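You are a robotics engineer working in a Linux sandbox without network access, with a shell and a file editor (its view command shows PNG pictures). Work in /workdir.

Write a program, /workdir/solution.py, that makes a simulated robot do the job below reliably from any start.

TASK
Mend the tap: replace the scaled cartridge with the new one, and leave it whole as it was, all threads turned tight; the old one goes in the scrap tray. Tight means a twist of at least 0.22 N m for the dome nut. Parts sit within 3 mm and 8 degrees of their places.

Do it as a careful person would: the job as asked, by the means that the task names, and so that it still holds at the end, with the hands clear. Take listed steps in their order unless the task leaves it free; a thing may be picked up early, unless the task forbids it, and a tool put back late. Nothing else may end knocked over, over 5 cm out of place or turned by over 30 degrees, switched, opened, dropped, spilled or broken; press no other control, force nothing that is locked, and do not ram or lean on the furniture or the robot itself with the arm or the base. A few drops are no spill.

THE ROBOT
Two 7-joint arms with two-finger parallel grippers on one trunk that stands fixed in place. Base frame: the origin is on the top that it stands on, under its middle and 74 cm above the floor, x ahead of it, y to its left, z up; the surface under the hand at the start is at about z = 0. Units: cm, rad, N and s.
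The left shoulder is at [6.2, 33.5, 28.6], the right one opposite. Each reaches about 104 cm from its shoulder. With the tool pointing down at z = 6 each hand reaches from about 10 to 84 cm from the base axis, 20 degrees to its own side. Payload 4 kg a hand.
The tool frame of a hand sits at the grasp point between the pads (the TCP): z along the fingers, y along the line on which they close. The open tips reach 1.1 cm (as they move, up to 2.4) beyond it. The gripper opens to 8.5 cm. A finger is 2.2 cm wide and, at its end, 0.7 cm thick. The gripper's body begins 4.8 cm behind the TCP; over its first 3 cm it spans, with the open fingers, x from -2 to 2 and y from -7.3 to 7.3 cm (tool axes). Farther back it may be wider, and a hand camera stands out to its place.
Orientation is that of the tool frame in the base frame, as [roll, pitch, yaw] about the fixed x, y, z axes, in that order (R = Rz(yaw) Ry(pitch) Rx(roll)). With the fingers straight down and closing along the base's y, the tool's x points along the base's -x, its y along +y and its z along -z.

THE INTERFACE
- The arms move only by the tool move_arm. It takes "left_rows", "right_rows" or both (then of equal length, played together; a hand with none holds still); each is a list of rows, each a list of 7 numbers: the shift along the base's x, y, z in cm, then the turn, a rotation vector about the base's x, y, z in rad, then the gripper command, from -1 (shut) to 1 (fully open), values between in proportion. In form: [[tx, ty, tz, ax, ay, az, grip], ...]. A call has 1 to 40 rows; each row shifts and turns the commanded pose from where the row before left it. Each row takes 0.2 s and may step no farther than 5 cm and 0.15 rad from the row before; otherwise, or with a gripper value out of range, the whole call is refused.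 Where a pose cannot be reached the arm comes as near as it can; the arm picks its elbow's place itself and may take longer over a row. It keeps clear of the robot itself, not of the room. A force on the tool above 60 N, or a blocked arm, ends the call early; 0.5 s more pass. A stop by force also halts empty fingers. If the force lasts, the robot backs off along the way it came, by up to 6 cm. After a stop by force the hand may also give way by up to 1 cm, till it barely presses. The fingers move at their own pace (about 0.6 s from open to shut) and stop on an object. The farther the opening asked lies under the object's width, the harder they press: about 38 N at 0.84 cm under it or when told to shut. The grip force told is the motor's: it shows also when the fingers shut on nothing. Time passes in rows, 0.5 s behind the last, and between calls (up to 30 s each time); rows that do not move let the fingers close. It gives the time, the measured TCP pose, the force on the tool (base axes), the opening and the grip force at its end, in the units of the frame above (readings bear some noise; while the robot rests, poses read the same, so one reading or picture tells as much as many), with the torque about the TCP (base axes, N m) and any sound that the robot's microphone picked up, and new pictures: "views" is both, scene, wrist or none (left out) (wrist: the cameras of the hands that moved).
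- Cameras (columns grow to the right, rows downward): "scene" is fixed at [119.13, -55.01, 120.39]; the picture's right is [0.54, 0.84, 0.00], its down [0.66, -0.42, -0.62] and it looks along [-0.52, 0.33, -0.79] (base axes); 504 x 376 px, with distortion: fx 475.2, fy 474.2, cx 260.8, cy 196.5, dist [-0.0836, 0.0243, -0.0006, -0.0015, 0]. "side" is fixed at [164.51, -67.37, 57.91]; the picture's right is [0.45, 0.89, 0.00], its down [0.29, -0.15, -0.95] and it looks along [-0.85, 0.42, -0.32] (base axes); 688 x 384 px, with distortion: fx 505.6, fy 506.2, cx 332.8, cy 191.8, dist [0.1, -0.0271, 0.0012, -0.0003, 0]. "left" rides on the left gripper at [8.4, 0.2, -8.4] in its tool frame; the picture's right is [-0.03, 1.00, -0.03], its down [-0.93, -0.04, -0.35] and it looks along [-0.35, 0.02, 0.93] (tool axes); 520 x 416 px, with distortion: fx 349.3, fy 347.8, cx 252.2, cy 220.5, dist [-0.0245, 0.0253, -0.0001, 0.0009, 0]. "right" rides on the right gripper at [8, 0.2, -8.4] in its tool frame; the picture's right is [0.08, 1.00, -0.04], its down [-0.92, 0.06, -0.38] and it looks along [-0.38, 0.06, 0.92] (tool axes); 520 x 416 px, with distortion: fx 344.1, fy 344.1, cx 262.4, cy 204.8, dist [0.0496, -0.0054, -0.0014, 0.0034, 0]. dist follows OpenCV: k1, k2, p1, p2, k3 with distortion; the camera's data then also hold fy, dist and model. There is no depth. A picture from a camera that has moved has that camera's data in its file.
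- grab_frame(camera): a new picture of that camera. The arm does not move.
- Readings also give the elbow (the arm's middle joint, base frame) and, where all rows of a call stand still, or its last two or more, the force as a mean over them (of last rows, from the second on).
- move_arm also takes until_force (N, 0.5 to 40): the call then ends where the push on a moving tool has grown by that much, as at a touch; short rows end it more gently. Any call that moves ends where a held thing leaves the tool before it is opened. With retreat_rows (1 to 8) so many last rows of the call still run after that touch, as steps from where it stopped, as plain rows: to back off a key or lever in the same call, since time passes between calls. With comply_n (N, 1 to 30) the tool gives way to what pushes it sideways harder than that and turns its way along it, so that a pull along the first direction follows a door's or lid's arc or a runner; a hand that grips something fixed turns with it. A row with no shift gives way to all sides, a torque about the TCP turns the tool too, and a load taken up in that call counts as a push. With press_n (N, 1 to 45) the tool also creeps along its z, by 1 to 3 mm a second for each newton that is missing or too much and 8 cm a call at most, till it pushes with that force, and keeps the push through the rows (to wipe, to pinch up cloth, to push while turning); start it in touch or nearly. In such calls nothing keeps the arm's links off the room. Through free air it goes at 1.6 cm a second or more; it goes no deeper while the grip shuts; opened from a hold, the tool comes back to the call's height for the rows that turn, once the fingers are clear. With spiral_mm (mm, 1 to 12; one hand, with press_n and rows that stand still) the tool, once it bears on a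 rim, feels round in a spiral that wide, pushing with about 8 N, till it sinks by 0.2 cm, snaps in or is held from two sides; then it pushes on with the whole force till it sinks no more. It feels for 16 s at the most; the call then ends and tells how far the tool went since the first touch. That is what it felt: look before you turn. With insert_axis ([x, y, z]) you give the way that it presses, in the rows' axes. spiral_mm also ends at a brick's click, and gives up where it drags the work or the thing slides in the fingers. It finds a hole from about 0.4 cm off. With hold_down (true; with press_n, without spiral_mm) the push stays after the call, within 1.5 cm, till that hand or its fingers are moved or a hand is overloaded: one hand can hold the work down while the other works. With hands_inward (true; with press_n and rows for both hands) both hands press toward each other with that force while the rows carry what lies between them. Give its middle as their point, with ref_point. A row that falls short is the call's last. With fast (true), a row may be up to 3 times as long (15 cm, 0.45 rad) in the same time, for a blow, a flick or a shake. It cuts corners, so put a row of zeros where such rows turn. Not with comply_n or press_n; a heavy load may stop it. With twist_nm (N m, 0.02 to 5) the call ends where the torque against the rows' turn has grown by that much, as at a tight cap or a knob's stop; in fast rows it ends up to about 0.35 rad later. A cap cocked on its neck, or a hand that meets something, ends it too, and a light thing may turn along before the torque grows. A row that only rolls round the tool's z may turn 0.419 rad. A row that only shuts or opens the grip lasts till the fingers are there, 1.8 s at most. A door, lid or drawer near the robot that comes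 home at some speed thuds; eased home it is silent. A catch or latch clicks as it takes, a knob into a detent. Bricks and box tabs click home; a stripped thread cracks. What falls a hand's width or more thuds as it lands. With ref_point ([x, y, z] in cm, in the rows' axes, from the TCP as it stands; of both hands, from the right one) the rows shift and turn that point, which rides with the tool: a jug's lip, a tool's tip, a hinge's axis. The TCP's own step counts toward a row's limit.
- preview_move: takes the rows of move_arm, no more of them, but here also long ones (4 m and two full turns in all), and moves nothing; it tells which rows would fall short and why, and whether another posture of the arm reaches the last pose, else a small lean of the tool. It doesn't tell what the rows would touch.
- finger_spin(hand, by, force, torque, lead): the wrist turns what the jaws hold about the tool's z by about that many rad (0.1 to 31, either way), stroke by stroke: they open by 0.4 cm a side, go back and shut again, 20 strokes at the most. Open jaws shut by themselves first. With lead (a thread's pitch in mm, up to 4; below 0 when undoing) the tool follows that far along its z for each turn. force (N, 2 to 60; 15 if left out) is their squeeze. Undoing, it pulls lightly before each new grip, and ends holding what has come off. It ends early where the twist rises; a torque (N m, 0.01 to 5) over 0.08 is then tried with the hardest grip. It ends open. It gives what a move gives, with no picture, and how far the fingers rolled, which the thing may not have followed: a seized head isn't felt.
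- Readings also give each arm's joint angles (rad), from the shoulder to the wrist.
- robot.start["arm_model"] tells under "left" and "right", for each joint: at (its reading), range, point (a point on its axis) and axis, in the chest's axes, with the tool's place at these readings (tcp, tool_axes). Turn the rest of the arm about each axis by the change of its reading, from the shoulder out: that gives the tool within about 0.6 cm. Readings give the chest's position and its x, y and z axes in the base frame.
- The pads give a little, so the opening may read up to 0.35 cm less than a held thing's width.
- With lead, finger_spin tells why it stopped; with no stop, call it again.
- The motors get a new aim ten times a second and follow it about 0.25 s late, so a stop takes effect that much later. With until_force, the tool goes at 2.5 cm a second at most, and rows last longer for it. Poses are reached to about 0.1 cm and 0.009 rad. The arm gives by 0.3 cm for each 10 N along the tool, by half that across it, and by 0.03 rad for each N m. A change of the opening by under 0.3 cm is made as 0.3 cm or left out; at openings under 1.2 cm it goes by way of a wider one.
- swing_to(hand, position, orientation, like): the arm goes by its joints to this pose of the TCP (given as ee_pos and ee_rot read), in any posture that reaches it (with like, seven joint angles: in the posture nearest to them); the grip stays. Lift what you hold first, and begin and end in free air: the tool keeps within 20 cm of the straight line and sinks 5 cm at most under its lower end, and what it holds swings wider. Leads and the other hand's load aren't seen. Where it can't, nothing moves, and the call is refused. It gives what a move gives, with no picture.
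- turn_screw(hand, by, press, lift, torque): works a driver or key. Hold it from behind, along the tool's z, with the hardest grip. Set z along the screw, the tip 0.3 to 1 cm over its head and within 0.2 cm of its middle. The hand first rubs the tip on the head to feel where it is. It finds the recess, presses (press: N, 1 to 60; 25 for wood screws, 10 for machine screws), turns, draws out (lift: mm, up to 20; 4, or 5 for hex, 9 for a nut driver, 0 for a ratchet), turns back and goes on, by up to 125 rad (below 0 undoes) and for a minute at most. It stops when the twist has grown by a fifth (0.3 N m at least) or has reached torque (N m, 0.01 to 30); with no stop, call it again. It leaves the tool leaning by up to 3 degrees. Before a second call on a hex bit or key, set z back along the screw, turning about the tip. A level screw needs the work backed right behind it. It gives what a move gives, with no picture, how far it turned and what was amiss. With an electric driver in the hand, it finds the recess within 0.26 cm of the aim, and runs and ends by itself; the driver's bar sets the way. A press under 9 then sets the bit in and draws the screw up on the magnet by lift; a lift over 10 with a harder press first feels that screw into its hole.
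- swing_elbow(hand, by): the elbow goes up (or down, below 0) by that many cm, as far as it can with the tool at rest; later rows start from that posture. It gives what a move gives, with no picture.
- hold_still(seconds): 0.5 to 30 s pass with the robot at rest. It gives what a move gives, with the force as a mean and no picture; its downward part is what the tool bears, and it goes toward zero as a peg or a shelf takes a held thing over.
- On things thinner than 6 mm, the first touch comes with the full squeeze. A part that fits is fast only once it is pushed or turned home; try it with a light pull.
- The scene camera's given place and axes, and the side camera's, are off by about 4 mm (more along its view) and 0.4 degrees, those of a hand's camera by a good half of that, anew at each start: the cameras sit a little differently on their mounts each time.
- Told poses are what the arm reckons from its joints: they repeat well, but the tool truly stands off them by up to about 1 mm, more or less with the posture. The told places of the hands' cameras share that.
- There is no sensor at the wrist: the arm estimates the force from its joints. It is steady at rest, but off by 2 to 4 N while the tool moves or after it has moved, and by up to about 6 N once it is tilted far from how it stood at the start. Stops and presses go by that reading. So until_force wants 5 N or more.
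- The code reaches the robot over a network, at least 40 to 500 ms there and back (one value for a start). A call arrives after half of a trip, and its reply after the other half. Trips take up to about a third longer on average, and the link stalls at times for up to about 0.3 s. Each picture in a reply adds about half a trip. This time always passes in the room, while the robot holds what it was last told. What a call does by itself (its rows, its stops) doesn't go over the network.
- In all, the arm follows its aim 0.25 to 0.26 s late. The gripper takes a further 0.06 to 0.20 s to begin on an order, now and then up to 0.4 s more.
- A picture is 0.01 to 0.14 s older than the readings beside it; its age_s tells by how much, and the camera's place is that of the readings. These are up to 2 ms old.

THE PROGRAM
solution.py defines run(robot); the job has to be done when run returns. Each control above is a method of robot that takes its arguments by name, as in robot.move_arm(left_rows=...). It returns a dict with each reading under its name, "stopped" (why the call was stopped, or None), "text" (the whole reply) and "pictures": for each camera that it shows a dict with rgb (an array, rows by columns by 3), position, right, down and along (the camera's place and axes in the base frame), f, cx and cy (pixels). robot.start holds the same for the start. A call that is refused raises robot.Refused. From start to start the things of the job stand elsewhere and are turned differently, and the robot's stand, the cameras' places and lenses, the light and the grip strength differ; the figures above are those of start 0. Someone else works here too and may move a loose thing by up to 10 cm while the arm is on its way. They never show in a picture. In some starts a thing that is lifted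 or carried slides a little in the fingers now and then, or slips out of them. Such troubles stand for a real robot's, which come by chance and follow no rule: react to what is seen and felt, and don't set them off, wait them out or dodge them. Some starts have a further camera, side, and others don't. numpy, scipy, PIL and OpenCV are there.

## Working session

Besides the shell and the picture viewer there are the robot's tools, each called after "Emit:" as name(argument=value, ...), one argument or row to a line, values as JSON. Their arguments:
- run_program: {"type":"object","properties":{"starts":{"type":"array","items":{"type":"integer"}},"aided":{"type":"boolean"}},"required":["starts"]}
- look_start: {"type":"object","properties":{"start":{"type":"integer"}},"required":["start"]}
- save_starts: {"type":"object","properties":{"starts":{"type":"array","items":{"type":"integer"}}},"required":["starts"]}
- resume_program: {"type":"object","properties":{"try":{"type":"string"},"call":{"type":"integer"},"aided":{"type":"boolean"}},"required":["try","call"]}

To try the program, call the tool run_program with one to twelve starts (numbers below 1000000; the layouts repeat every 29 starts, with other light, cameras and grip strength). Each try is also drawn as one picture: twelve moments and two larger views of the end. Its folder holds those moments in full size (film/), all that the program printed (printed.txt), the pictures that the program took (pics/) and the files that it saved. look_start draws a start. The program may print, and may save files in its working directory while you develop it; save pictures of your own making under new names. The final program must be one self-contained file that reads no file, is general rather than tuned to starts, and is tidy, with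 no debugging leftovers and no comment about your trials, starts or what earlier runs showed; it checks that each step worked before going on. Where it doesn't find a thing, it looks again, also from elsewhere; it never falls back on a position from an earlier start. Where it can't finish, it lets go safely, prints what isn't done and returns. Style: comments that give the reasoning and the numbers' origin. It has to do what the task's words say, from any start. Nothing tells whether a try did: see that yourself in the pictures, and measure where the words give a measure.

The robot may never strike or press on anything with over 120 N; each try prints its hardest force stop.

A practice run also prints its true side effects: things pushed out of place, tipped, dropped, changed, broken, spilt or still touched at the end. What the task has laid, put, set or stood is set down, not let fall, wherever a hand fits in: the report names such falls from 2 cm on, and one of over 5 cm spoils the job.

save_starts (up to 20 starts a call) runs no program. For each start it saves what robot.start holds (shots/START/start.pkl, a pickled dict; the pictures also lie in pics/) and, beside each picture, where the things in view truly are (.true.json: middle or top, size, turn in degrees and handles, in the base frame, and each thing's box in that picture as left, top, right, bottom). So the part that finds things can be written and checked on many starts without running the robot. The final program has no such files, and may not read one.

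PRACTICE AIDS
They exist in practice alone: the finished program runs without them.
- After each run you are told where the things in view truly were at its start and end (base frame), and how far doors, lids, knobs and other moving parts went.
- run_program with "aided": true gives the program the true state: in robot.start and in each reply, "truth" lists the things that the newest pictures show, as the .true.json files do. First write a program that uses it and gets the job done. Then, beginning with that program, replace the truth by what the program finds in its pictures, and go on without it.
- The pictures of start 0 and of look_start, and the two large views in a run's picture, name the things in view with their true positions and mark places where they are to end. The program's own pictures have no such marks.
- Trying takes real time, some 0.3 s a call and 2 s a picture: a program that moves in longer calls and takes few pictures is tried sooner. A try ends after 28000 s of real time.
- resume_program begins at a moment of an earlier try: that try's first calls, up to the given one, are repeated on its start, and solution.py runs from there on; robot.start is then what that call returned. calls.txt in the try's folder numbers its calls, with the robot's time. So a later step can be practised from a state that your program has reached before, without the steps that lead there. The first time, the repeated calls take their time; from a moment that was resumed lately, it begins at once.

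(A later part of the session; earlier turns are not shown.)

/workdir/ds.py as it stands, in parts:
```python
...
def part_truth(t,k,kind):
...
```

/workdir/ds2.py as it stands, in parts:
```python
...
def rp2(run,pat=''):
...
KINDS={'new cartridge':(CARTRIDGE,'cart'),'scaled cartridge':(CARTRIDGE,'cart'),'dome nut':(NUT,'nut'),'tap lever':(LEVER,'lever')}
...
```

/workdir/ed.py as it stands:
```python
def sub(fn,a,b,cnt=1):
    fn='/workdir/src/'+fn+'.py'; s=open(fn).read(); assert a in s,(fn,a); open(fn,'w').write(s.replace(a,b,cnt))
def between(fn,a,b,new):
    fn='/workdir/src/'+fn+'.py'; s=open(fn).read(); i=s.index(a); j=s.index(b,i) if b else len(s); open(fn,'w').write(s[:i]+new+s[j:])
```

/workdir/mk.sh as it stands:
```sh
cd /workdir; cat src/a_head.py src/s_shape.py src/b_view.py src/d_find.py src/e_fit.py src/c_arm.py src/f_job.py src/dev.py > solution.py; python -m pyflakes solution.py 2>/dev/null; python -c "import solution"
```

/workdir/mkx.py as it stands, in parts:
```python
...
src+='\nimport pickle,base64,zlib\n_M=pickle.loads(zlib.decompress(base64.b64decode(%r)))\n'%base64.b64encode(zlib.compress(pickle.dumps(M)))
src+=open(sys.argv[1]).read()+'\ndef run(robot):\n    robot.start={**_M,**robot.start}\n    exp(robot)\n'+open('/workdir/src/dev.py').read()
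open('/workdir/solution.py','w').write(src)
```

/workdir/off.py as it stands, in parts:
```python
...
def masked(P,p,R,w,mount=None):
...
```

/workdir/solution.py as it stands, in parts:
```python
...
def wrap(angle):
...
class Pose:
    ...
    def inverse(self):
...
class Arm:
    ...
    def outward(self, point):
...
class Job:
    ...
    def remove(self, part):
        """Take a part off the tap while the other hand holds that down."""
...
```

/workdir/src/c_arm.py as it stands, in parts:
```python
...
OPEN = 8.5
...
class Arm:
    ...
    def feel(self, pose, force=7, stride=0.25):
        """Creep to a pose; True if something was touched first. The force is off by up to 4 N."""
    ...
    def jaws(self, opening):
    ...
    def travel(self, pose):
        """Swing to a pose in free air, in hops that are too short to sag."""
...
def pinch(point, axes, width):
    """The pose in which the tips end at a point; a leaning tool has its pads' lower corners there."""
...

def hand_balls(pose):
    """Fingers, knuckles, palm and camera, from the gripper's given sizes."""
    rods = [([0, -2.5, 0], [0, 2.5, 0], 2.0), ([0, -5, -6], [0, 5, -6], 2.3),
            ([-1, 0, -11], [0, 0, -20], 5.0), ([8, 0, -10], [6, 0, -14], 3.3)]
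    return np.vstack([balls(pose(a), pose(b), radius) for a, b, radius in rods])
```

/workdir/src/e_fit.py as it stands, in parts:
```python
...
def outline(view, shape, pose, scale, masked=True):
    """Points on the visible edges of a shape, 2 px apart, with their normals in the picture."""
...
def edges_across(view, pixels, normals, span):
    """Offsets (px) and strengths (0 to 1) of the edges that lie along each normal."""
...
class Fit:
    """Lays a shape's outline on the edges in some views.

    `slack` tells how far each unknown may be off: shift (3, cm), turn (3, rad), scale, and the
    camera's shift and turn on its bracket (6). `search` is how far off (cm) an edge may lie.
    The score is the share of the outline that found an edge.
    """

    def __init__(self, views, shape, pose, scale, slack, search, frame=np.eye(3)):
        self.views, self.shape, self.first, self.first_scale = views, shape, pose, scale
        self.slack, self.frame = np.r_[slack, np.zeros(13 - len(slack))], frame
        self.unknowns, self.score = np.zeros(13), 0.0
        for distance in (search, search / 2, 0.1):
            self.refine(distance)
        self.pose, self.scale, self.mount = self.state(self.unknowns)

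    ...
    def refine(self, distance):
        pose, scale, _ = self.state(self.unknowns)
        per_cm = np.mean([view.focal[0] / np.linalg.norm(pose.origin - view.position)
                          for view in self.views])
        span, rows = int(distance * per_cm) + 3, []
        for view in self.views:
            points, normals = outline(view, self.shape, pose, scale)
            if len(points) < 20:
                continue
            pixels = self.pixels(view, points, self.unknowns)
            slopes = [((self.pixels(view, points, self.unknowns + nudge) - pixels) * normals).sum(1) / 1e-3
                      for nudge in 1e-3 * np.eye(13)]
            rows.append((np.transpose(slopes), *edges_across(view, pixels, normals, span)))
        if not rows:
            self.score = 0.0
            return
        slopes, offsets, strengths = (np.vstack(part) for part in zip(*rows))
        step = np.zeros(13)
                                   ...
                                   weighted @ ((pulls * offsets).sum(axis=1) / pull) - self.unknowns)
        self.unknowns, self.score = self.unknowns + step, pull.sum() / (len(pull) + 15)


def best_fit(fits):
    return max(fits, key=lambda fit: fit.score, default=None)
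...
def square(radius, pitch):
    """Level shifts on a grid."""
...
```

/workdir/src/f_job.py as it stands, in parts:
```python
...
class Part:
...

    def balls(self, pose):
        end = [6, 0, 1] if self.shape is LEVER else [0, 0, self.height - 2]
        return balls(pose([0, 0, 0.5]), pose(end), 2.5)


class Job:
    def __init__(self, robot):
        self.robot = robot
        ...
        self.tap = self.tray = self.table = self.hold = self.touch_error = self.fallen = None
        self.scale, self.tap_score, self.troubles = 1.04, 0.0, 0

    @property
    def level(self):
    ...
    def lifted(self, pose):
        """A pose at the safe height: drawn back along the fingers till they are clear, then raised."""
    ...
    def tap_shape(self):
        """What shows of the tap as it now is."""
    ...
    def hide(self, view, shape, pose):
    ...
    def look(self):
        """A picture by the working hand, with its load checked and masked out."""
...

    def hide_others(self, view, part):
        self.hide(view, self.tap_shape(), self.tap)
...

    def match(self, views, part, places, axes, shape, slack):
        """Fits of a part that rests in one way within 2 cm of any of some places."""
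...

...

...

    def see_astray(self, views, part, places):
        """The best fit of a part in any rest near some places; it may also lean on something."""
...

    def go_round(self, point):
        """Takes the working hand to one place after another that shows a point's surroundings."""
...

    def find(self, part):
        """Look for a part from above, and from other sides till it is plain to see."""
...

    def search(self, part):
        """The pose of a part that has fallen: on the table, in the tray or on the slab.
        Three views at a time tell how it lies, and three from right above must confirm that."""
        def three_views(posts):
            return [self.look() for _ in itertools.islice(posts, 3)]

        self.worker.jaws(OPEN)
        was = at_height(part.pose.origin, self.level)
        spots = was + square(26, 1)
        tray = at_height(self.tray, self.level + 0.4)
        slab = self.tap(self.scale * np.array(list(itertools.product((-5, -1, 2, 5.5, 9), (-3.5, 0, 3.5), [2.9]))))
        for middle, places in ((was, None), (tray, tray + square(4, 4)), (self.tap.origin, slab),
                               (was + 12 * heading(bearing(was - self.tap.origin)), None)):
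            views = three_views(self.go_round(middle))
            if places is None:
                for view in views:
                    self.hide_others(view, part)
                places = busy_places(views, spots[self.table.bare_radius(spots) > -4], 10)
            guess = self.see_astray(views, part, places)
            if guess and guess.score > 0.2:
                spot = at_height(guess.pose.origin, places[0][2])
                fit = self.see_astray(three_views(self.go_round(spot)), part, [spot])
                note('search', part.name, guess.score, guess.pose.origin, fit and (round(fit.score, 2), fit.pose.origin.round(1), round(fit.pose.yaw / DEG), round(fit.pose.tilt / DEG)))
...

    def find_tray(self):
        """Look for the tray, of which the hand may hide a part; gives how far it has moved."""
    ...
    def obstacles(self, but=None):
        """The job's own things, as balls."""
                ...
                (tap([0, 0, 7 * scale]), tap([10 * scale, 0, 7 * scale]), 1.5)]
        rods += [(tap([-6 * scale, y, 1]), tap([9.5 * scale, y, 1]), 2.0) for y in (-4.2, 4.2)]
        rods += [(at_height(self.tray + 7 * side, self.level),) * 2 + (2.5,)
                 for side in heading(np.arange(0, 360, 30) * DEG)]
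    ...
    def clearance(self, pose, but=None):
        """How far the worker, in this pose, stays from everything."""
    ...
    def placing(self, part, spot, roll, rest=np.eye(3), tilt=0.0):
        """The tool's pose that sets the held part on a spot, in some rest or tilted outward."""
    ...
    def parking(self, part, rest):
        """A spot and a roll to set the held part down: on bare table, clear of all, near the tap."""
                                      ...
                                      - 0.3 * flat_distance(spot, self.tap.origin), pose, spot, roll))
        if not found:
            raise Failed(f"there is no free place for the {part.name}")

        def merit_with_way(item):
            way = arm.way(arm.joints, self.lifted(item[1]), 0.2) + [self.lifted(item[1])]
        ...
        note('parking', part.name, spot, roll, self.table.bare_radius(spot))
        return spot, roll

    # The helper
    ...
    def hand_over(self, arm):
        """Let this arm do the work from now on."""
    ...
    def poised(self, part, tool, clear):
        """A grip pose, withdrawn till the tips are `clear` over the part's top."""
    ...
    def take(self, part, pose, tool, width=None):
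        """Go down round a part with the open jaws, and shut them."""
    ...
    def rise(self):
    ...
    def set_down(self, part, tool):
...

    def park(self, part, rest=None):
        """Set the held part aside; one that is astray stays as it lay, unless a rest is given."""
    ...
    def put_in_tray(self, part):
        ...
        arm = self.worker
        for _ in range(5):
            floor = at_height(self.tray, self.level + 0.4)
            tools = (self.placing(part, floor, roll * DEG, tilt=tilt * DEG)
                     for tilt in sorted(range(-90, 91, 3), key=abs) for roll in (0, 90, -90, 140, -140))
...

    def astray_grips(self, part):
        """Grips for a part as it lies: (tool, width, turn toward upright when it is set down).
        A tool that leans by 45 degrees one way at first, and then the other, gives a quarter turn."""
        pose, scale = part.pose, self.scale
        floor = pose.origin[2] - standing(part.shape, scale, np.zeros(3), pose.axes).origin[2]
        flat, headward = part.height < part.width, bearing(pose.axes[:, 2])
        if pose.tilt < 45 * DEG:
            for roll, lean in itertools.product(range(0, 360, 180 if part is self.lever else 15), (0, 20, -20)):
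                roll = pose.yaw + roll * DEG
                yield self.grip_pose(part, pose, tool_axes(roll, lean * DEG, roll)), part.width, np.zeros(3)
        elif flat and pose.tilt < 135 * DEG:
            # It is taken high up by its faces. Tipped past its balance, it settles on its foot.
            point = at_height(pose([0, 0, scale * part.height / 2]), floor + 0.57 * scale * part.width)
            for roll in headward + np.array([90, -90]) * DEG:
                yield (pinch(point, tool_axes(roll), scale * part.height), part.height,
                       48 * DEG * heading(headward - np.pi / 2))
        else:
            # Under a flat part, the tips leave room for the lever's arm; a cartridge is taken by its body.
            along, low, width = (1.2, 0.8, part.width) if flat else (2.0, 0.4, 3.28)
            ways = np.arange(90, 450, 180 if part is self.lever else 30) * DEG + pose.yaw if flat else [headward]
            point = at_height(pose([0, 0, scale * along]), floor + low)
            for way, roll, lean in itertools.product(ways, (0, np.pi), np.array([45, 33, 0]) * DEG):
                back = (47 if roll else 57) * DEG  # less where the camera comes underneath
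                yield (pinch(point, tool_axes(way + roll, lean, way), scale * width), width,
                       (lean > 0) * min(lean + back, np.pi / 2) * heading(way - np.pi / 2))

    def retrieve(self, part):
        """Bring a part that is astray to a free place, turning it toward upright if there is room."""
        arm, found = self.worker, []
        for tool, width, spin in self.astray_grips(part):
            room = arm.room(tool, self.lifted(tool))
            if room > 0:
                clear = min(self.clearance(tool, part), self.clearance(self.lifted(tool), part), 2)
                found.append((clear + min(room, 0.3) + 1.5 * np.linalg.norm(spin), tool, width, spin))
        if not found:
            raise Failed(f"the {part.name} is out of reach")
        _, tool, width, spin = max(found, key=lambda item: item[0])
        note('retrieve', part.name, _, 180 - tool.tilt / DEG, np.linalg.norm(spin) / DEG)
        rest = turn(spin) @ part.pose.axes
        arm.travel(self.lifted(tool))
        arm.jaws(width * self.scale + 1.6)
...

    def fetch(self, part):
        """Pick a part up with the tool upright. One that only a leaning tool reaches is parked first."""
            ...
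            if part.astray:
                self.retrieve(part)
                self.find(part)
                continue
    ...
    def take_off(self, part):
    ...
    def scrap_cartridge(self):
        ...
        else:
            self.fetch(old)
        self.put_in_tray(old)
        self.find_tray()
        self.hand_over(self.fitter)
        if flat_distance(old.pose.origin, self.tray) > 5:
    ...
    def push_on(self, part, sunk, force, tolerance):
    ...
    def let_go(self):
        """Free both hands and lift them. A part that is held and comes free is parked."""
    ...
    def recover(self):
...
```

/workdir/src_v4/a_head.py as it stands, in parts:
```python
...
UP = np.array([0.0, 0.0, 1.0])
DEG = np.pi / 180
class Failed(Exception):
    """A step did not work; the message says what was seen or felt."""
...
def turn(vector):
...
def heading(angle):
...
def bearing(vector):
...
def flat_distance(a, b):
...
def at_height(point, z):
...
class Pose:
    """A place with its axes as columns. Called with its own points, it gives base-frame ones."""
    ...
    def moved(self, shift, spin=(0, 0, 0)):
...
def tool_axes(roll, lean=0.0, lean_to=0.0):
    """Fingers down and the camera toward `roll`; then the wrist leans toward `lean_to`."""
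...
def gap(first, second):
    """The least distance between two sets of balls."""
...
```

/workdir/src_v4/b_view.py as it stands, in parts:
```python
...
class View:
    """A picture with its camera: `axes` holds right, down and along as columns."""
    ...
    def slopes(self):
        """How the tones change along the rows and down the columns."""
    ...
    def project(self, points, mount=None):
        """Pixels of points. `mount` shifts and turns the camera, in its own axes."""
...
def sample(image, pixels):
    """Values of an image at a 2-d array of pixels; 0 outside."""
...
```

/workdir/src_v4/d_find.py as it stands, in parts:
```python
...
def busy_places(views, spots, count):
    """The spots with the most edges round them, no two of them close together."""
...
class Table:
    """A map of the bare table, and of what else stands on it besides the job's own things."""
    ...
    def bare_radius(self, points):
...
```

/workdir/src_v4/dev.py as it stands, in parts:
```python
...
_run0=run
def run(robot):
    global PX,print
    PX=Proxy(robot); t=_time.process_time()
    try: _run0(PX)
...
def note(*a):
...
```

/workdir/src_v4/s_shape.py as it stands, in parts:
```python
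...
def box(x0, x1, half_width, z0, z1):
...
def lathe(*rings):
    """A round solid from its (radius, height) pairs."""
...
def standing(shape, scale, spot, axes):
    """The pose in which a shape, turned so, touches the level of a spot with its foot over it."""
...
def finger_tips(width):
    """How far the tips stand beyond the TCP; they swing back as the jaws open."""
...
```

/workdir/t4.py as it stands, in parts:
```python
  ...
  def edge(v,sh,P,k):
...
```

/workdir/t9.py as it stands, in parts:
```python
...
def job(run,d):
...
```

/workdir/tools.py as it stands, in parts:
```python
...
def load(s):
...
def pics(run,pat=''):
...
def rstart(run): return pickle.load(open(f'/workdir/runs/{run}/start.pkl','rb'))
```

View /workdir/v/a.png

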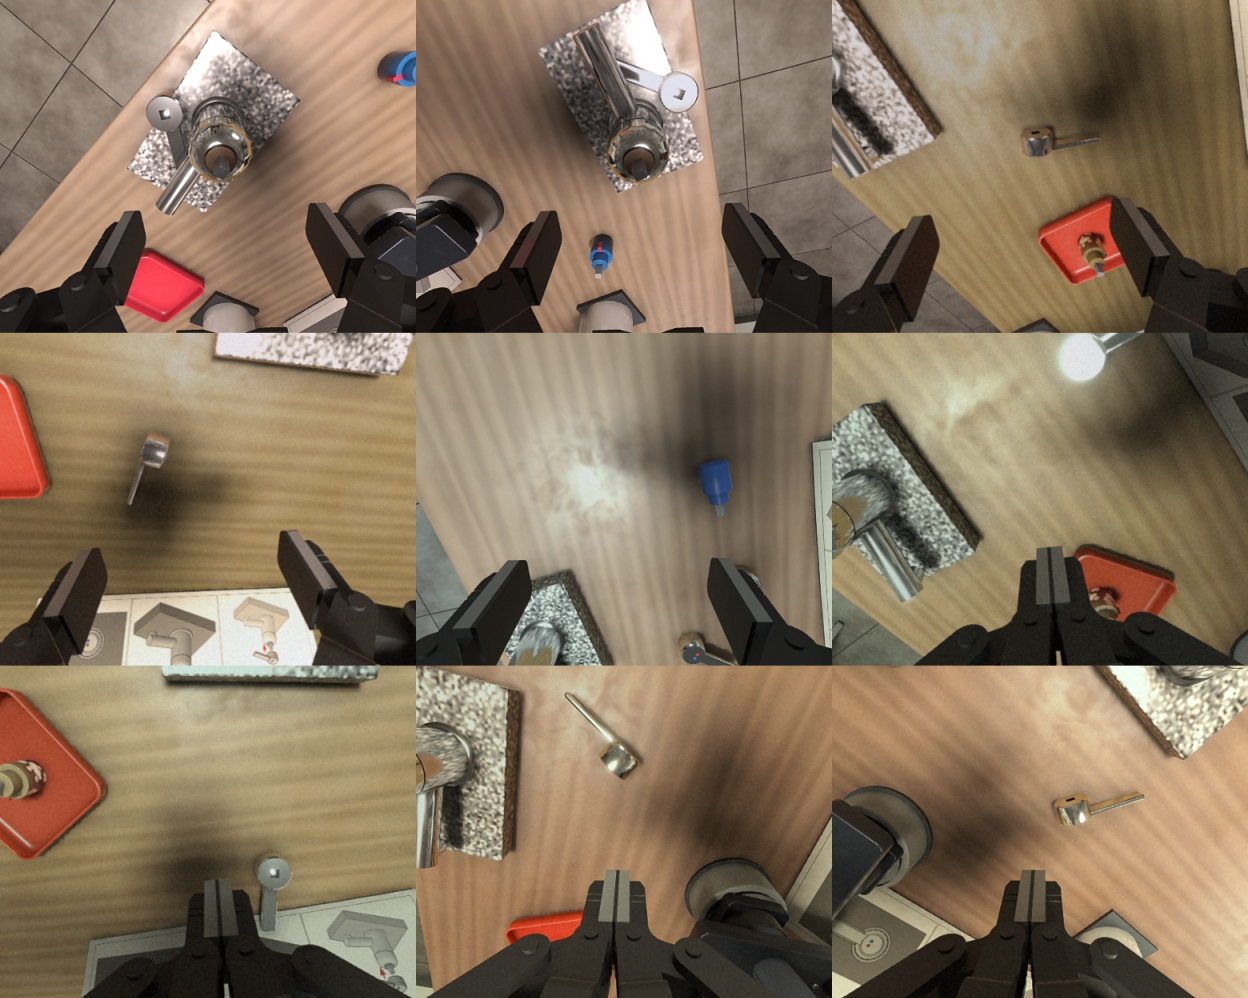

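```bash
cd /workdir && cat > t11.py <<'EOF'
# candidates (true and false) for fallen parts on logged 3-view sets -> /tmp/cands_<run>.pkl
from t9 import *
import pickle, sys
from multiprocessing import Pool
M.note=lambda *a:None
NAMES={'lever':'tap lever','nut':'dome nut','new':'new cartridge','old':'scaled cartridge'}
def setup(run,D,who):
    j=job(run,D[-1]); T=D[-1]['TT']; j.mounted=[]
    for k in('old','new','nut','lever'):
        p=getattr(j,k); t=T.get(NAMES[k])
        if k==who or t is None: continue
        if t['centre'][2]>j.level+8: j.mounted.append(p)
        else: p.pose=(lambda P:M.Pose(P.origin,P.axes))(part_truth(t,j.scale,KINDS[NAMES[k]][1]))
    return j,getattr(j,who),T[NAMES[who]]
def sets(run):
    D=list(rp2(run,'three_views'))+(list(rp2(run,'see_part')) if run[:3]=='028' else [])
    if run=='028_start9': D=[d for d in D if 57<=int(d['tag'][:3])<63]
    if run=='028_start12': D=[d for d in D if 47<=int(d['tag'][:3])<53]
    return [D[i:i+3] for i in range(0,len(D)-2,3)]
def centre(part,f,k): return f.pose(np.array({'lever':[2.84,0,1.15],'dome nut':[0,0,1.4]}.get(part.name,[.13,0,3.2]))*k)
def work(a):
    run,n,who=a; D=sets(run)[n]; j,part,t=setup(run,D,who); V=[d['v'] for d in D]; out=[]
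    for v in V:
        j.hide(v,j.tap_shape()[2:],j.tap)
        for o in j.parts:
            if o.pose is not None: j.hide(v,o.shape,o.pose)
    mid=M.at_height(D[0]['pos'],j.level); tray=M.at_height(j.tray,j.level+.4)
    slab=j.tap(j.scale*np.array(list(M.itertools.product((-5,-1,2,5.5,9),(-3.5,0,3.5),[2.9]))))
    P=[p for p in list(slab)+list(tray+M.square(4,4)) if M.flat_distance(p,mid)<12]
    W=[M.copy.copy(v) for v in V] if hasattr(M,'copy') else [__import__('copy').deepcopy(v) for v in V]
    for v in W: j.hide_others(v,part)
    P+=M.busy_places(W,mid+M.square(16,1),6)
    for p in P:
        for r,rest in enumerate(part.rests):
            f=M.best_fit(j.match(V,part,[p],*rest,[0.3,0.3,0.1,0.1,0.1,0.1]))
            if f: out.append(dict(r=r,o=f.pose.origin,R=f.pose.axes,s=f.score,err=np.linalg.norm(centre(part,f,j.scale)-t['centre']),t=t))
    return a,out
if __name__=='__main__':
    A=[(run,n,who) for run,who,ns in(('030_start18','lever',range(4)),('030_start28','lever',range(8)),('028_start9','lever',range(2)),('028_start12','lever',range(2)),('030_start16','new',range(6))) for n in ns]
    t0=time.time(); R=Pool(2).map(work,A,1); pickle.dump(R,open('/tmp/cands.pkl','wb')); print(time.time()-t0)
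    for a,out in R: print(a,[(c['r'],round(c['s'],2),round(c['err'],1)) for c in sorted(out,key=lambda c:-c['s'])[:4]])
EOF
OMP_NUM_THREADS=1 python t11.py 2>&1 | sed 's/np.float64//g; s/[(]\([0-9.]*\)[)]/\1/g'
```

```text
192.39904689788818
('030_start18', 0, 'lever') [(1, 0.61, 0.2), (1, 0.42, 3.8), (0, 0.37, 0.1), (1, 0.35, 3.9)]
('030_start18', 1, 'lever') [(3, 0.37, 37.8), (2, 0.37, 41.5), (3, 0.34, 42.5), (3, 0.34, 42.5)]
('030_start18', 2, 'lever') [(3, 0.5, 29.9), (2, 0.44, 34.7), (3, 0.44, 30.1), (3, 0.43, 32.5)]
('030_start18', 3, 'lever') [(3, 0.49, 30.3), (3, 0.49, 30.3), (3, 0.48, 30.4), (2, 0.47, 34.9)]
('030_start28', 0, 'lever') [(2, 0.42, 18.9), (3, 0.41, 20.1), (2, 0.4, 0.2), (2, 0.4, 0.2)]
('030_start28', 1, 'lever') [(2, 0.6, 21.5), (2, 0.59, 21.5), (3, 0.54, 22.9), (3, 0.53, 22.5)]
('030_start28', 2, 'lever') [(3, 0.57, 21.9), (2, 0.56, 21.7), (2, 0.53, 21.8), (2, 0.51, 22.3)]
('030_start28', 3, 'lever') [(2, 0.36, 0.1), (2, 0.36, 17.3), (2, 0.35, 19.1), (3, 0.35, 17.2)]
('030_start28', 4, 'lever') [(0, 0.56, 0.4), (3, 0.42, 16.3), (3, 0.4, 18.8), (2, 0.39, 16.6)]
('030_start28', 5, 'lever') [(0, 0.55, 0.4), (3, 0.41, 17.6), (3, 0.39, 18.9), (2, 0.39, 16.7)]
('030_start28', 6, 'lever') [(0, 0.55, 0.2), (0, 0.55, 0.2), (2, 0.4, 13.6), (3, 0.38, 14.5)]
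('030_start28', 7, 'lever') [(0, 0.5, 0.2), (2, 0.37, 10.6), (3, 0.36, 14.6), (1, 0.34, 9.8)]
('028_start9', 0, 'lever') [(3, 0.44, 22.9), (3, 0.41, 23.7), (2, 0.41, 22.8), (1, 0.4, 0.5)]
('028_start9', 1, 'lever') [(1, 0.44, 1.1), (1, 0.43, 1.1), (1, 0.43, 1.1), (3, 0.36, 24.0)]
('028_start12', 0, 'lever') [(2, 0.51, 0.2), (3, 0.35, 27.6), (2, 0.33, 0.8), (3, 0.31, 1.8)]
('028_start12', 1, 'lever') [(2, 0.58, 0.1), (2, 0.57, 0.4), (1, 0.41, 0.9), (1, 0.41, 0.8)]
('030_start16', 0, 'new') [(1, 0.69, 0.1), (1, 0.69, 0.1), (1, 0.43, 3.2), (1, 0.32, 24.4)]
('030_start16', 1, 'new') [(1, 0.66, 0.1), (1, 0.66, 0.1), (1, 0.26, 1.9), (1, 0.24, 20.8)]
('030_start16', 2, 'new') [(1, 0.67, 0.1), (1, 0.67, 0.1), (1, 0.43, 3.2), (1, 0.25, 20.9)]
('030_start16', 3, 'new') [(1, 0.66, 0.1), (1, 0.66, 0.1), (1, 0.42, 3.2), (1, 0.24, 20.8)]
('030_start16', 4, 'new') [(0, 0.62, 0.2), (1, 0.31, 15.4), (1, 0.28, 10.8), (1, 0.27, 13.1)]
('030_start16', 5, 'new') [(0, 0.66, 0.1), (1, 0.29, 10.8), (1, 0.27, 10.9), (1, 0.26, 16.2)]
```

```bash
cd /workdir && cat > t12.py <<'EOF'
from t11 import *
import scipy.linalg as sl
R=pickle.load(open('/tmp/cands.pkl','rb')); rows=[]
def feats(V,shape,pose,k):
    J=[];E=[];C=[];A=[];Vi=[]
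    for i,v in enumerate(V):
        pts,nr=M.outline(v,shape,pose,k)
        if len(pts)<20: continue
        X=pose(pts*k); px=v.project(X)
        j=np.stack([((v.project(X+d)-px)*nr).sum(1) for d in 1e-2*np.eye(3)[:2]],1); J.append(j/np.linalg.norm(j,axis=1)[:,None])
        o,s=M.edges_across(v,px,nr,8); E.append((s*np.exp(-.5*(o/.7)**2)).sum(1)); C.append((s*(o>2.5)).sum(1)/5.5*1.75)
        sx,sy=[M.sample(g,px[None])[0] for g in v.slopes]
        ac=((sx*nr[:,:1]+sy*nr[:,1:])**2).sum(1); al=((-sx*nr[:,1:]+sy*nr[:,:1])**2).sum(1)
        A.append(ac/(ac+8*al+20**2)); Vi.append(np.full(len(pts),i))
    if not J: return [0]*6
    J=np.vstack(J);E,C,A,Vi=map(np.concatenate,(E,C,A,Vi)); N=J.T@J+8*np.eye(2)
    lm=lambda w:sl.eigh((J.T*w)@J,N)[0][0]
    return [E.sum()/(len(E)+15),lm(E),lm(E-C),A.sum()/(len(A)+15),lm(A),lm(A*np.minimum(E*2,1))]
for (run,n,who),out in R:
    D=sets(run)[n]; j,part,t=setup(run,D,who); V=[d['v'] for d in D]
    for v in V:
        j.hide(v,j.tap_shape()[2:],j.tap)
        for o in j.parts:
            if o.pose is not None: j.hide(v,o.shape,o.pose)
    F=np.array([feats(V,part.rests[c['r']][1],M.Pose(c['o'],c['R']),j.scale) for c in out])
    tr=np.array([c['err']<1.2 and abs(M.Pose(c['o'],c['R']).tilt/DEG-t['tilt'])<20 for c in out]); fa=np.array([c['err']>3 for c in out]); near=~tr&~fa
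    f=lambda m:' '.join('%3d'%x for x in 100*F[m].max(0)) if m.any() else ' '*23
    print(run[2:],n,'T',f(tr),'| near',f(near),'| far',f(fa))
EOF
python t12.py
```

```text
0_start18 0 T  61  55  47  56  51  47 | near  32  29  15  44  39  27 | far  42  28  15  36  29  21
0_start18 1 T                         | near                         | far  39  26  18  45  40  32
0_start18 2 T                         | near                         | far  49  38  38  57  34  32
0_start18 3 T                         | near                         | far  49  34  25  53  30  27
0_start28 0 T  40  39  33  48  45  36 | near  27  22  11  31  29  15 | far  41  22  13  49  20  14
0_start28 1 T  40  35  24  40  34  27 | near  27  22  14  28  26  17 | far  60  30  25  56  23  18
0_start28 2 T                         | near                         | far  56  30  23  56  25  18
0_start28 3 T  35  33  29  45  39  30 | near  28  26  15  30  27  15 | far  35  26  15  44  34  24
0_start28 4 T  55  54  47  67  53  48 | near  36  33  26  46  33  23 | far  42  16  14  42  14   8
0_start28 5 T  55  53  46  67  52  48 | near  36  32  26  47  34  24 | far  40  16  11  43  15  10
0_start28 6 T  54  49  40  62  52  46 | near  30  25  19  39  27  20 | far  40  16  12  42  14   8
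0_start28 7 T  49  47  40  67  58  50 | near  30  26  22  43  30  20 | far  37  26  16  44  22  17
8_start9 0 T  40  32  25  50  37  29 | near  23  20   9  36  30  18 | far  44  22  15  50  24  19
8_start9 1 T  43  34  27  49  41  32 | near  32  31  24  38  34  26 | far  35  30  25  45  26  23
8_start12 0 T  50  50  44  57  47  44 | near  31  25  15  35  26  18 | far  35  23  17  37  23  17
8_start12 1 T  57  39  36  54  28  25 | near  41  28  20  43  23  14 | far  29  25  11  29  21  15
0_start16 0 T  68  60  58  62  51  49 | near  18  16   9  23  21  12 | far  42  39  38  41  34  31
0_start16 1 T  65  53  49  59  46  37 | near  26  24  14  32  29  21 | far  23  13  11  24  10   6
0_start16 2 T  67  57  53  60  47  40 | near  19  18   7  27  22  13 | far  42  40  37  40  32  29
0_start16 3 T  65  54  49  60  47  39 | near  21  20  10  27  22  14 | far  41  36  33  39  32  29
0_start16 4 T  61  59  48  55  52  47 | near  21  16  13  24  19  10 | far  28  25  14  31  28  15
0_start16 5 T  65  64  52  56  53  49 | near  23  19  15  23  20  13 | far  28  24   9  25  22  12
```

```bash
cd /workdir && for f in runs/02[68]_*/log.txt runs/030_*/log.txt; do r=$(echo $f | cut -d/ -f2); awk -v r=$r '/take\/grip|grip\/jaws/{tg=$2; zg=$7} /left the tool/{print r,$1,"dt",$2-tg,$3,$5,$6,$7,"zg",zg}' $f; done; grep -h "left the tool" runs/030_start18/log.txt | head -1 | cut -c1-400; grep -h "## load" runs/030_*/log.txt | awk '{print}' | grep -v "seen \[-\?0.0, -\?0.0, -\?0.0\]" | cut -c1-150
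```

```text
026_start19 880 dt 1490.2 screw_on/is_tight/step [30.69, 34.79, 11.05] zg 
026_start19 ## dt 0 tighten dome nut the zg 
026_start3 308 dt 605.9 rise/move/step [42.12, 9.56, 8.97] zg 
026_start3 ## dt 0 tighten dome nut the zg 
026_start4 91 dt 184.5 set_down/move/step [18.25, -8.37, 3.79] zg 
026_start4 ## dt 0 take lever off the zg 
026_start4 256 dt 521.2 park/travel/swing [63.04, -6.18, 19.94] zg 
026_start4 ## dt 0 fit new cartridge the zg 
026_start5 235 dt 408.2 scrap_cartridge/remove/step [64.13, 17.85, 18.98] zg 
026_start5 ## dt 0 put old cartridge in zg 
028_start12 413 dt 758.8 rise/move/step [16.39, -9.99, 12.96] zg 
028_start12 ## dt 0 fit lever the left zg 
028_start13 215 dt 406.7 scrap_cartridge/remove/step [48.85, 24.06, 17.74] zg 
028_start13 ## dt 0 put old cartridge in zg 
028_start5 240 dt 430.1 remove/draw/step [64.39, 17.92, 19.44] zg 
028_start5 ## dt 0 put old cartridge in zg 
028_start9 178 dt 342.1 park/travel/swing [70.61, 28.77, 20.48] zg 
028_start9 ## dt 0 take dome nut off zg 
028_start9 363 dt 628.5 rise/move/step [70.15, 30.01, 9.11] zg 
028_start9 ## dt 0 tighten dome nut the zg 
028_start9 511 dt 891 rise/move/step [43.06, 6.3, 18.23] zg 
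028_start9 ## dt 0 fit lever the left zg 
030_start16 255 dt 1.4 rise/move/step [70.79, 4.59, 11.88] zg 5.41]
030_start16 ## dt -467.6 fit new cartridge the zg 5.41]
030_start16 328 dt 14.3 park/travel/swing [53.64, 9.31, 19.27] zg 2.31]
030_start16 ## dt -602.4 fit new cartridge the zg 2.31]
030_start18 72 dt 4.3 take_off/remove/step [28.94, -0.32, 19.1] zg 15.6]
030_start18 ## dt -133.8 take lever off the zg 15.6]
030_start28 454 dt 1.6 rise/move/step [47.69, 8.62, 9.43] zg 1.54]
030_start28 ## dt -851.1 fit lever the left zg 1.54]
030_start28 580 dt 7.2 park/travel/step [41.72, -2.36, 19.41] zg 1.54]
030_start28 ## dt -1113.4 fit lever the left zg 1.54]
72 138.1 take_off/remove/step l [28.94, -0.32, 19.1] roll -93.8 F [0.1, -0.5, -0.1] T -0.01 w 1.93 g 2    ['heard: pop', 'stopped in row 19 (left hand): the held thing left the tool; the commanded pose is now the measured one']
## load lever 0.37 0.55 seen [-0.14, 0.01, 0.42] [0, 3, -1]  true [-0.05, -0.09, 0.12] [1, 0, -1] 0
## load new cartridge 0.41 0.56 seen [-0.13, 0.07, 0.4] [0, 1, 1]  true [-0.04, 0.0, 0.16] [0, 0, -1] 0
## load dome nut 0.12 0.53 seen [0.18, 0.06, 0.7] [0, 1, -2]  true [0.05, -0.07, 0.7] [0, 0, 3] 0
```

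```bash
cd /workdir && cat > /tmp/e2.py <<'EOF'
import sys; sys.path.insert(0,'/workdir')
from ed import *
sub('e_fit','''    The score is the share of the outline that found an edge.
''','''    `score` is the share of the outline that found an edge. `closure` is that share in the
    direction where it is least, so a chance fit along another thing's straight edge lacks it.
''')
sub('e_fit','self.unknowns, self.score = np.zeros(13), 0.0','self.unknowns = np.zeros(13)')
sub('e_fit','            self.score = 0.0\n','            self.score = self.closure = 0.0\n')
sub('e_fit','''pull.sum() / (len(pull) + 15)
''','''pull.sum() / (len(pull) + 15)
        facing = np.cos(bearing(slopes.T)[:, None] - np.arange(0, 180, 10) * DEG) ** 2
        self.closure = (pull @ facing / (facing.sum(axis=0) + 8)).min()
''')
between('f_job','    def hide_others(','    def match(','''    def hide_others(self, view, part, floors=True):
        """Mask all known things but one part; without `floors`, the slab and the tray stay."""
        self.hide(view, self.tap_shape()[0 if floors else 2:], self.tap)
        if floors:
            view.hide(at_height(self.tray, self.level) + lathe((8.5, 1.0)))
        for other in self.parts:
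            if other is not part and other.pose is not None:
                self.hide(view, other.shape, other.pose)

''')
between('f_job','    def see_astray(','    def go_round(','''    def trust(self, fit):
        """How surely a fit is a fallen part. Other things' edges give about 0.07 more by chance
        than the bare table does, and the tray's corners twice that. Failed grips count against it."""
        place = fit.pose.origin
        cluttered = self.table.bare_radius(place)[0] < 2 or place[2] > self.level + 3
        chance = 0.14 if flat_distance(place, self.tray) < 10 else 0.07 * cluttered
        misses = sum(flat_distance(place, tool.origin) < 3 for tool in self.missed)
        return (2 * fit.closure + fit.score) / 3 - chance - 0.04 * misses

    def see_astray(self, part, point, close):
        """The best fit of a part in any rest, from three views over a point: right there if
        `close`, else anywhere in sight on the slab, in the tray or on the table."""
        def fits_at(places):
            return [fit for place in places for rest in part.rests
                    for fit in self.match(views, part, [place], *rest, [0.3, 0.3, 0.1, 0.1, 0.1, 0.1])]

        views = [self.look() for _ in itertools.islice(self.go_round(point), 3)]
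        if not views:
            return None
        for view in views:
            self.hide_others(view, part, floors=False)
        if close:
            fits = fits_at([point])
        else:
            slab = self.tap(self.scale * np.array(list(itertools.product((-5, -1, 2, 5.5, 9), (-3.7, 0, 3.7), [2.9]))))
            floors = np.vstack([slab, at_height(self.tray, self.level + 0.4) + square(4, 4)])
            fits = fits_at(floors[flat_distance(floors, point) < 12])
            for view in views:
                self.hide_others(view, part)
            spots = at_height(point, self.level) + square(22, 1)
            fits += fits_at(busy_places(views, spots[self.table.bare_radius(spots) > -4], 8))
        return max(fits, key=self.trust, default=None)

''')
between('f_job','    def search(','    def find_tray(','''    def search(self, part):
        """The pose of a part that has fallen, sought ever farther from where it was.
        What is seen from aside must be confirmed from right above."""
        self.worker.jaws(OPEN)
        was, found = part.pose.origin, []
        around = was + 20 * heading(np.arange(0, 360, 72) * DEG)
        points = [was, self.tap.origin, self.tray, *around[self.table.bare_radius(around) > -4]]
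        for point in sorted(points, key=lambda point: flat_distance(point, was)):
            fit = self.see_astray(part, point, close=False)
            note('guess', part.name, fit and (round(self.trust(fit), 2), fit.pose.origin.round(1)))
            if fit and self.trust(fit) > 0.15:
                fit = self.see_astray(part, part.floor(fit.pose, self.scale), close=True)
                note('search', fit and (round(self.trust(fit), 2), fit.pose.origin.round(1), round(fit.pose.yaw / DEG), round(fit.pose.tilt / DEG)), miss(part, fit, self.scale))
                if fit and self.trust(fit) > 0.2:
                    found.append(fit)
                    if self.trust(fit) > 0.3:
                        break
        if not found:
            raise Failed(f"the {part.name} is not to be seen")
        return max(found, key=self.trust).pose

''')
sub('f_job','''    def balls(self, pose):
        end =''','''    def floor(self, pose, scale):
        """The spot under the part's foot, at the level of its lowest point."""
        return pose.origin - standing(self.shape, scale, np.zeros(3), pose.axes).origin

    def balls(self, pose):
        end =''')
sub('f_job','''self.troubles = 1.04, 0.0, 0
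''','''self.troubles = 1.04, 0.0, 0
        self.missed = []  # grips that did not get a fallen part
''')
sub('f_job','''        rods += [(tap([-6 * scale, y, 1]), tap([9.5 * scale, y, 1]), 2.0) for y in (-4.2, 4.2)]
''','''        corners = tap(scale * box(-5.7, 9.4, 4.3, 1.3, 1.3)[::2])
        rods += [(a, b, 1.5) for a, b in itertools.combinations(corners, 2)]
''')
between('f_job','    def astray_grips(','    def fetch(','''    def astray_grips(self, part):
        """Grips for a part as it lies: (tool, width, turn toward upright when it is set down).
        A tool that leans by 45 degrees one way at first, and then the other, gives a quarter turn."""
        pose, scale, width = part.pose, self.scale, part.width
        floor, headward = part.floor(pose, scale)[2], bearing(pose.axes[:, 2])
        flat, upright = part.height < part.width, pose.tilt < 45 * DEG
        on_edge = flat and 45 * DEG <= pose.tilt < 135 * DEG
        if upright:
            point = pose([0, 0, scale * part.grip])
            ways = pose.yaw + (np.arange(-30, 31, 15) if part is self.lever else np.arange(0, 180, 15)) * DEG
        elif on_edge:  # taken high up by its faces
            point = at_height(pose([0, 0, scale * part.height / 2]), floor + 0.57 * scale * width)
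            ways, width = [headward + np.pi / 2], part.height
        elif flat:  # on its back; the tips leave room for the lever's arm
            point = at_height(pose([0, 0, scale * 1.2]), floor + 0.8)
            ways = pose.yaw + np.arange(0, 180, 15) * DEG
        else:  # a lying cartridge, taken by its body
            point, ways, width = at_height(pose([0, 0, scale * 2.0]), floor + 0.4), [headward], 3.28
        for way, roll, lean in itertools.product(np.r_[ways, np.add(ways, np.pi)], (0, np.pi), (0, 18, 33, 45)):
            spin = np.zeros(3)
            if on_edge:  # tipped past its balance, it settles on its foot
                spin = 48 * DEG * heading(headward - np.pi / 2)
            elif lean > 30 and not upright:
                rights = abs(np.cos(way - pose.yaw)) < 0.1 if flat else np.cos(way - headward) > 0
                if rights or part is self.nut:
                    back = 47 if roll else 57  # less where the camera comes underneath
                    spin = min(lean + back, 90) * DEG * heading(way - np.pi / 2)
            yield pinch(point, tool_axes(way + roll, lean * DEG, way), scale * width), width, spin

    def way_out(self, part):
        """The least shift straight away from the column that frees a part from under the spout."""
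        away = heading(bearing(part.pose.origin - self.tap.origin))
        spout = balls(self.tap.origin, self.tap([10 * self.scale, 0, 0]), 1.0) * [1, 1, 0, 1]
        return away * next((far for far in range(12)
                            if gap(part.balls(part.pose.moved(far * away)) * [1, 1, 0, 1], spout) > 0), 12)

    def retrieve(self, part):
        """Pick up a part that is astray; gives the turn toward upright that the grip allows."""
        arm, found, out = self.worker, [], self.way_out(part)
        things = self.obstacles(part)
        for tool, width, spin in self.astray_grips(part):
            room = arm.room(tool, self.lifted(tool), tool.moved(out))
            if room > 0:
                tight = gap(finger_balls(tool, width * self.scale + 1.4), things)
                clear = min(self.clearance(tool, part) + 1, self.clearance(self.lifted(tool), part), tight)
                tried = sum(np.allclose(tool.axes, missed.axes, atol=0.35) for missed in self.missed)
                merit = 3 * min(clear, 1.2) + min(room, 0.3) + 1.5 * np.linalg.norm(spin) - 2 * tried
                found.append((merit - tool.axes[2, 2], tool, width, spin, clear))
        if not found:
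            raise Failed(f"the {part.name} is out of reach")
        _, tool, width, spin, clear = max(found, key=lambda item: item[0])
        note('retrieve', part.name, 'clear', clear, 'lean', 180 - tool.tilt / DEG, 'spin', np.linalg.norm(spin) / DEG, 'out', out)
        self.missed.append(tool)
        arm.travel(self.lifted(tool))
        arm.jaws(width * self.scale + 1.4)
        if any(arm.feel(self.poised(part, tool, clear), force=12, stride=1.0) for clear in (4.0, 0.6)):
            raise Failed(f"the way to the {part.name} is not free")
        self.take(part, part.pose, tool, width)
        self.missed.clear()
        if out.any():
            arm.step(0.6 * UP)
            arm.feel(arm.aim.moved(out), force=12, stride=0.5)
        self.rise()
        return spin

''')
sub('f_job','''                self.retrieve(part)
''','''                self.park(part, self.retrieve(part))
''')
sub('c_arm','''def hand_balls(pose):''','''def finger_balls(pose, width):
    """The two fingers at some opening, more closely than hand_balls has them."""
    tips = finger_tips(width)
    return np.vstack([balls(pose([x, side * (width / 2 + 0.35), tips - 0.4]),
                            pose([x, side * (width / 2 + 1.5), tips - 4]), 0.45)
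                      for side in (-1, 1) for x in (-0.7, 0.7)])


def hand_balls(pose):''')
between('f_job','    def park(','        for _ in range(5):\n            floor','''    def rest(self, part):
        """How the held part is to be set down: upright, or as it lay if it is astray."""
        return (self.worker.pose * part.held).axes if part.astray else np.eye(3)

    def park(self, part, spin=(0, 0, 0)):
        """Set the held part aside, turned by `spin` if there is room for that."""
        place = self.parking(part, turn(spin) @ self.rest(part)) or self.parking(part, self.rest(part))
        if place is None:
            raise Failed(f"there is no free place for the {part.name}")
        self.worker.travel(self.lifted(self.placing(part, *place)))
        self.look()
        self.set_down(part, self.placing(part, *place))
        self.hand_over(self.fitter)

    def put_in_tray(self, part):
        """Set a part in the tray's middle, tilted only as far as the reach needs. The floor is 0.4 high."""
        arm, rest = self.worker, self.rest(part)
''')
sub('f_job','roll * DEG, tilt=tilt * DEG)','roll * DEG, rest, tilt * DEG)')
sub('f_job','''        if not found:
            raise Failed(f"there is no free place for the {part.name}")

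        def merit_with_way''','''        if not found:
            return None

        def merit_with_way''')
sub('f_job','        return spot, roll\n','        return spot, roll, rest\n')
sub('f_job','''        else:
            self.fetch(old)
        self.put_in_tray(old)
''','''        else:
            old.astray = True
            self.find(old)
            if self.troubles > 2 and flat_distance(old.pose([0, 0, 3]), self.tray) < 5:
                return
            old.astray = True
            self.retrieve(old)
        self.put_in_tray(old)
''')
between('f_job','\n\ndef run(robot)',None,'''
    def retire(self):
        """End with nothing in the hands, and both of them out of the way."""
        troubles = (Failed, self.robot.Refused)
        if self.tap_score:
            with contextlib.suppress(*troubles):
                self.let_go()
            for part in self.parts:
                if part.held is not None:
                    with contextlib.suppress(*troubles):
                        self.put_in_tray(part)
        for arm in self.arms:
            if arm.pose.origin[2] > 18:  # over the tap's height
                with contextlib.suppress(*troubles):
                    arm.travel(arm.resting)


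def run(robot):
    job = Job(robot)
    steps = [("find the things", job.survey),
             ("take the lever off", lambda: job.take_off(job.lever)),
             ("take the dome nut off", lambda: job.take_off(job.nut)),
             ("put the old cartridge in the tray", job.scrap_cartridge),
             ("fit the new cartridge", lambda: job.push_on(job.new, 0.5, 20, 0.2)),
             ("tighten the dome nut", job.fit_nut),
             ("fit the lever", lambda: job.push_on(job.lever, 0.7, 15, 0.05))]
    while steps and job.troubles < 6:
        name, step = steps[0]
        try:
            if job.troubles:
                job.recover()
            step()
            steps, job.troubles = steps[1:], 0
        except (Failed, robot.Refused) as trouble:
            print(f"Trouble with '{name}': {trouble}")
            note('TROUBLE', name, trouble)
            job.troubles += 1
    job.retire()
    print("Not done: " + "; ".join(name for name, _ in steps) if steps else "The tap is mended.")
''')
open('/workdir/src/dev.py','a').write('''
def miss(part,fit,k):
    t=PX.C.get({'lever':'tap lever','old cartridge':'scaled cartridge'}.get(part.name,part.name))
    if not t or not fit: return ''
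    c=fit.pose(np.array({'lever':[2.84,0,1.15],'dome nut':[0,0,1.4]}.get(part.name,[.13,0,3.2]))*k)
    return 'MISS %.1f true %s y%s t%s'%(np.linalg.norm(c-t['centre']),t['centre'],t['yaw'],t['tilt'])
''')
EOF
python /tmp/e2.py && sh mk.sh && cat > t13.py <<'EOF'
# offline: see_astray + grip choice on logged sets
from t11 import *
import mock
def table_of(run,j):
    D=pics(run,'look_round'); V=[masked(d['P'],d['pos'],d['rot'],d['width'],None) if d['cam']!='scene' else M.View(d['P']) for d in D[:7]]+[M.View(p) for p in rstart(run)['pictures'].values()]
    T={}
    for d in D: T={**d['T'],**T}
    return M.Table(V,[(j.tap([1.85,0,0]),13),(j.tray,12),(np.array(T['new cartridge'].get('centre') or T['new cartridge']['top']),5)])
def work(a):
    run,n,who=a; D=sets(run)[n]; j,part,t=setup(run,D,who); V=iter([d['v'] for d in D]); j.table=table_of(run,j)
    j.look=lambda:next(V); j.go_round=lambda p:range(3); t0=time.time()
    f=j.see_astray(part,np.array(D[0]['pos']),False); s=f'{a} trust {j.trust(f):.2f} err {np.linalg.norm(centre(part,f,j.scale)-t["centre"]):.1f} tilt {f.pose.tilt/DEG:.0f}/{t["tilt"]} {time.time()-t0:.0f}s'
    part.pose=f.pose; j.worker,j.helper=j.arms if D[0]['cam']=='left' else j.arms[::-1]; j.helper.aim=j.helper.resting
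    out=[]; M.note=lambda *a:out.append([np.round(x,1).tolist() if not isinstance(x,str) else x for x in a[2:]])
    try: j.retrieve(part)
    except M.Failed as e: out.append(e)
    except AttributeError: pass
    return s+str(out)
if __name__=='__main__':
    A=eval(sys.argv[1]); A=[(run,n,who) for run,who,ns in A for n in ns]
    print('\n'.join(Pool(2).map(work,A,1)))
EOF
OMP_NUM_THREADS=1 python t13.py "(('030_start18','lever',range(4)),('030_start28','lever',range(5)),('028_start9','lever',range(2)),('028_start12','lever',range(2)),('030_start16','new',range(1)))"
```

```text
('030_start18', 0, 'lever') trust 0.52 err 0.2 tilt 179/180 53s[['clear', 1.2, 'lean', 33.0, 'spin', 90.0, 'out', [2.9, 0.8, 0.0]]]
('030_start18', 1, 'lever') trust 0.24 err 37.2 tilt 89/180 15s[['clear', -6.5, 'lean', 45.0, 'spin', 48.0, 'out', [-0.0, -0.0, 0.0]]]
('030_start18', 2, 'lever') trust 0.20 err 25.7 tilt 86/180 39s[['clear', 0.2, 'lean', 33.0, 'spin', 48.0, 'out', [-0.0, 0.0, 0.0]]]
('030_start18', 3, 'lever') trust 0.22 err 30.3 tilt 95/180 35s[['clear', 0.6, 'lean', 45.0, 'spin', 48.0, 'out', [-0.0, 0.0, 0.0]]]
('030_start28', 0, 'lever') trust 0.40 err 0.2 tilt 93/90 21s[['clear', 7.4, 'lean', 0.0, 'spin', 48.0, 'out', [-0.0, -0.0, 0.0]]]
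('030_start28', 1, 'lever') trust 0.35 err 0.3 tilt 90/90 53s[['clear', 7.2, 'lean', 0.0, 'spin', 48.0, 'out', [-0.0, -0.0, 0.0]]]
('030_start28', 2, 'lever') trust 0.46 err 1.1 tilt 90/90 48s[['clear', 6.7, 'lean', 0.0, 'spin', 48.0, 'out', [-0.0, -0.0, 0.0]]]
('030_start28', 3, 'lever') trust 0.34 err 0.1 tilt 90/90 17s[['clear', 7.3, 'lean', 0.0, 'spin', 48.0, 'out', [-0.0, -0.0, 0.0]]]
('030_start28', 4, 'lever') trust 0.55 err 0.4 tilt 3/0 16s[['clear', 6.0, 'lean', 0.0, 'spin', 0.0, 'out', [-0.0, -0.0, 0.0]]]
('028_start9', 0, 'lever') trust 0.35 err 0.5 tilt 168/166 18s[['clear', 1.1, 'lean', 33.0, 'spin', 90.0, 'out', [-0.0, -0.0, 0.0]]]
('028_start9', 1, 'lever') trust 0.39 err 1.1 tilt 174/166 23s[['clear', 1.9, 'lean', 33.0, 'spin', 90.0, 'out', [-0.0, -0.0, 0.0]]]
('028_start12', 0, 'lever') trust 0.50 err 0.2 tilt 90/90 15s[['clear', 6.8, 'lean', 0.0, 'spin', 48.0, 'out', [-0.0, -0.0, 0.0]]]
('028_start12', 1, 'lever') trust 0.46 err 0.1 tilt 94/90 16s[['clear', 6.8, 'lean', 0.0, 'spin', 48.0, 'out', [-0.0, -0.0, 0.0]]]
('030_start16', 0, 'new') trust 0.63 err 0.1 tilt 90/90 5s[['clear', 2.1, 'lean', 33.0, 'spin', 90.0, 'out', [0.0, -0.0, 0.0]]]
```

```bash
cd /workdir && cat > /tmp/e3.py <<'EOF'
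import sys; sys.path.insert(0,'/workdir')
from ed import *
sub('f_job','self.trust(fit) > 0.2:','self.trust(fit) > 0.24:')
sub('f_job','''                found.append((merit - tool.axes[2, 2], tool, width, spin, clear))
''','''                leaning = max(tool.axes[2, 2], (turn(spin) @ tool.axes)[2, 2])
                if clear > -1.5:
                    found.append((merit - leaning, tool, width, spin, clear))
''')
EOF
python /tmp/e3.py; cat > src/x_drop.py <<'EOF'

def _run0(robot):
    job=Job(robot); rng=np.random.default_rng(int(abs(robot.start['left_ee_pos'][0])*1000)+SEED)
    def attempt(step,t=0):
        job.troubles=t; msgs=[]
        while job.troubles<4:
            try:
                if job.troubles: job.recover()
                step(); return True,msgs
            except (Failed,robot.Refused) as e:
                note('TROUBLE',e); msgs.append('%d:%s'%(PX.calls,str(e)[-45:])); job.troubles+=1
                if 'not to be seen' in str(e): break
        return False,msgs
    if not attempt(job.survey)[0]: return
    plan=[(job.lever,6)] if rng.random()<.5 else [(job.lever,0),(job.nut,3),(job.new,2)]
    for part,n in plan:
        ok,m=attempt(lambda: job.remove(part) if part in job.mounted else job.fetch(part))
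        if m: print(part.name,'first',ok,m)
        if not ok: return
        for i in range(n):
            if PX.last['time_s']>1150: return
            arm=job.worker; far=rng.choice([1.5,3,5,8,12,16])
            for _ in range(200):
                h=heading(rng.uniform(0,6.28)); roll=arm.outward(job.tap.origin)+rng.uniform(-2,2)
                P=Pose(at_height(job.tap.origin+far*h,job.safe),tool_axes(roll,rng.uniform(-.4,.4),roll))
                if job.table.bare_radius(job.tap.origin+19*h)[0]>0 and arm.room(P)>0 and job.clearance(P)>0: break
            try: arm.travel(P); arm.jaws(arm.width+.5); arm.jaws(0)
            except Failed as e: print('real slip')
            c0,t0=PX.calls,PX.last['time_s']; key={'lever':'tap lever'}.get(part.name,part.name); PX.C.pop(key,None)
            robot.grab_frame(camera='scene'); robot.grab_frame(camera=arm.side); t=PX.C.get(key)
            where=t and (job.tap.inverse()(t['centre']).round(1).tolist(),round(wrap(t['yaw']*DEG-job.tap.yaw)/DEG),t['tilt'])
            note('DROP',part.name,where)
            ok,m=attempt(lambda: job.fetch(part),1)
            print(part.name,c0,far,where,'OK' if ok else 'LOST',round(PX.last['time_s']-t0),m or '')
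            if not ok: part.held=None; break
        if part.held is not None: attempt(lambda: job.park(part) if part.held is not None else None)
        elif part is job.lever: plan+=[(job.new,2)]; attempt(lambda:None,1)
SEED=0
EOF
sh mk.sh; cat src/x_drop.py >> solution.py; python -m pyflakes solution.py
```

```text
python3.13: No module named pyflakes
```

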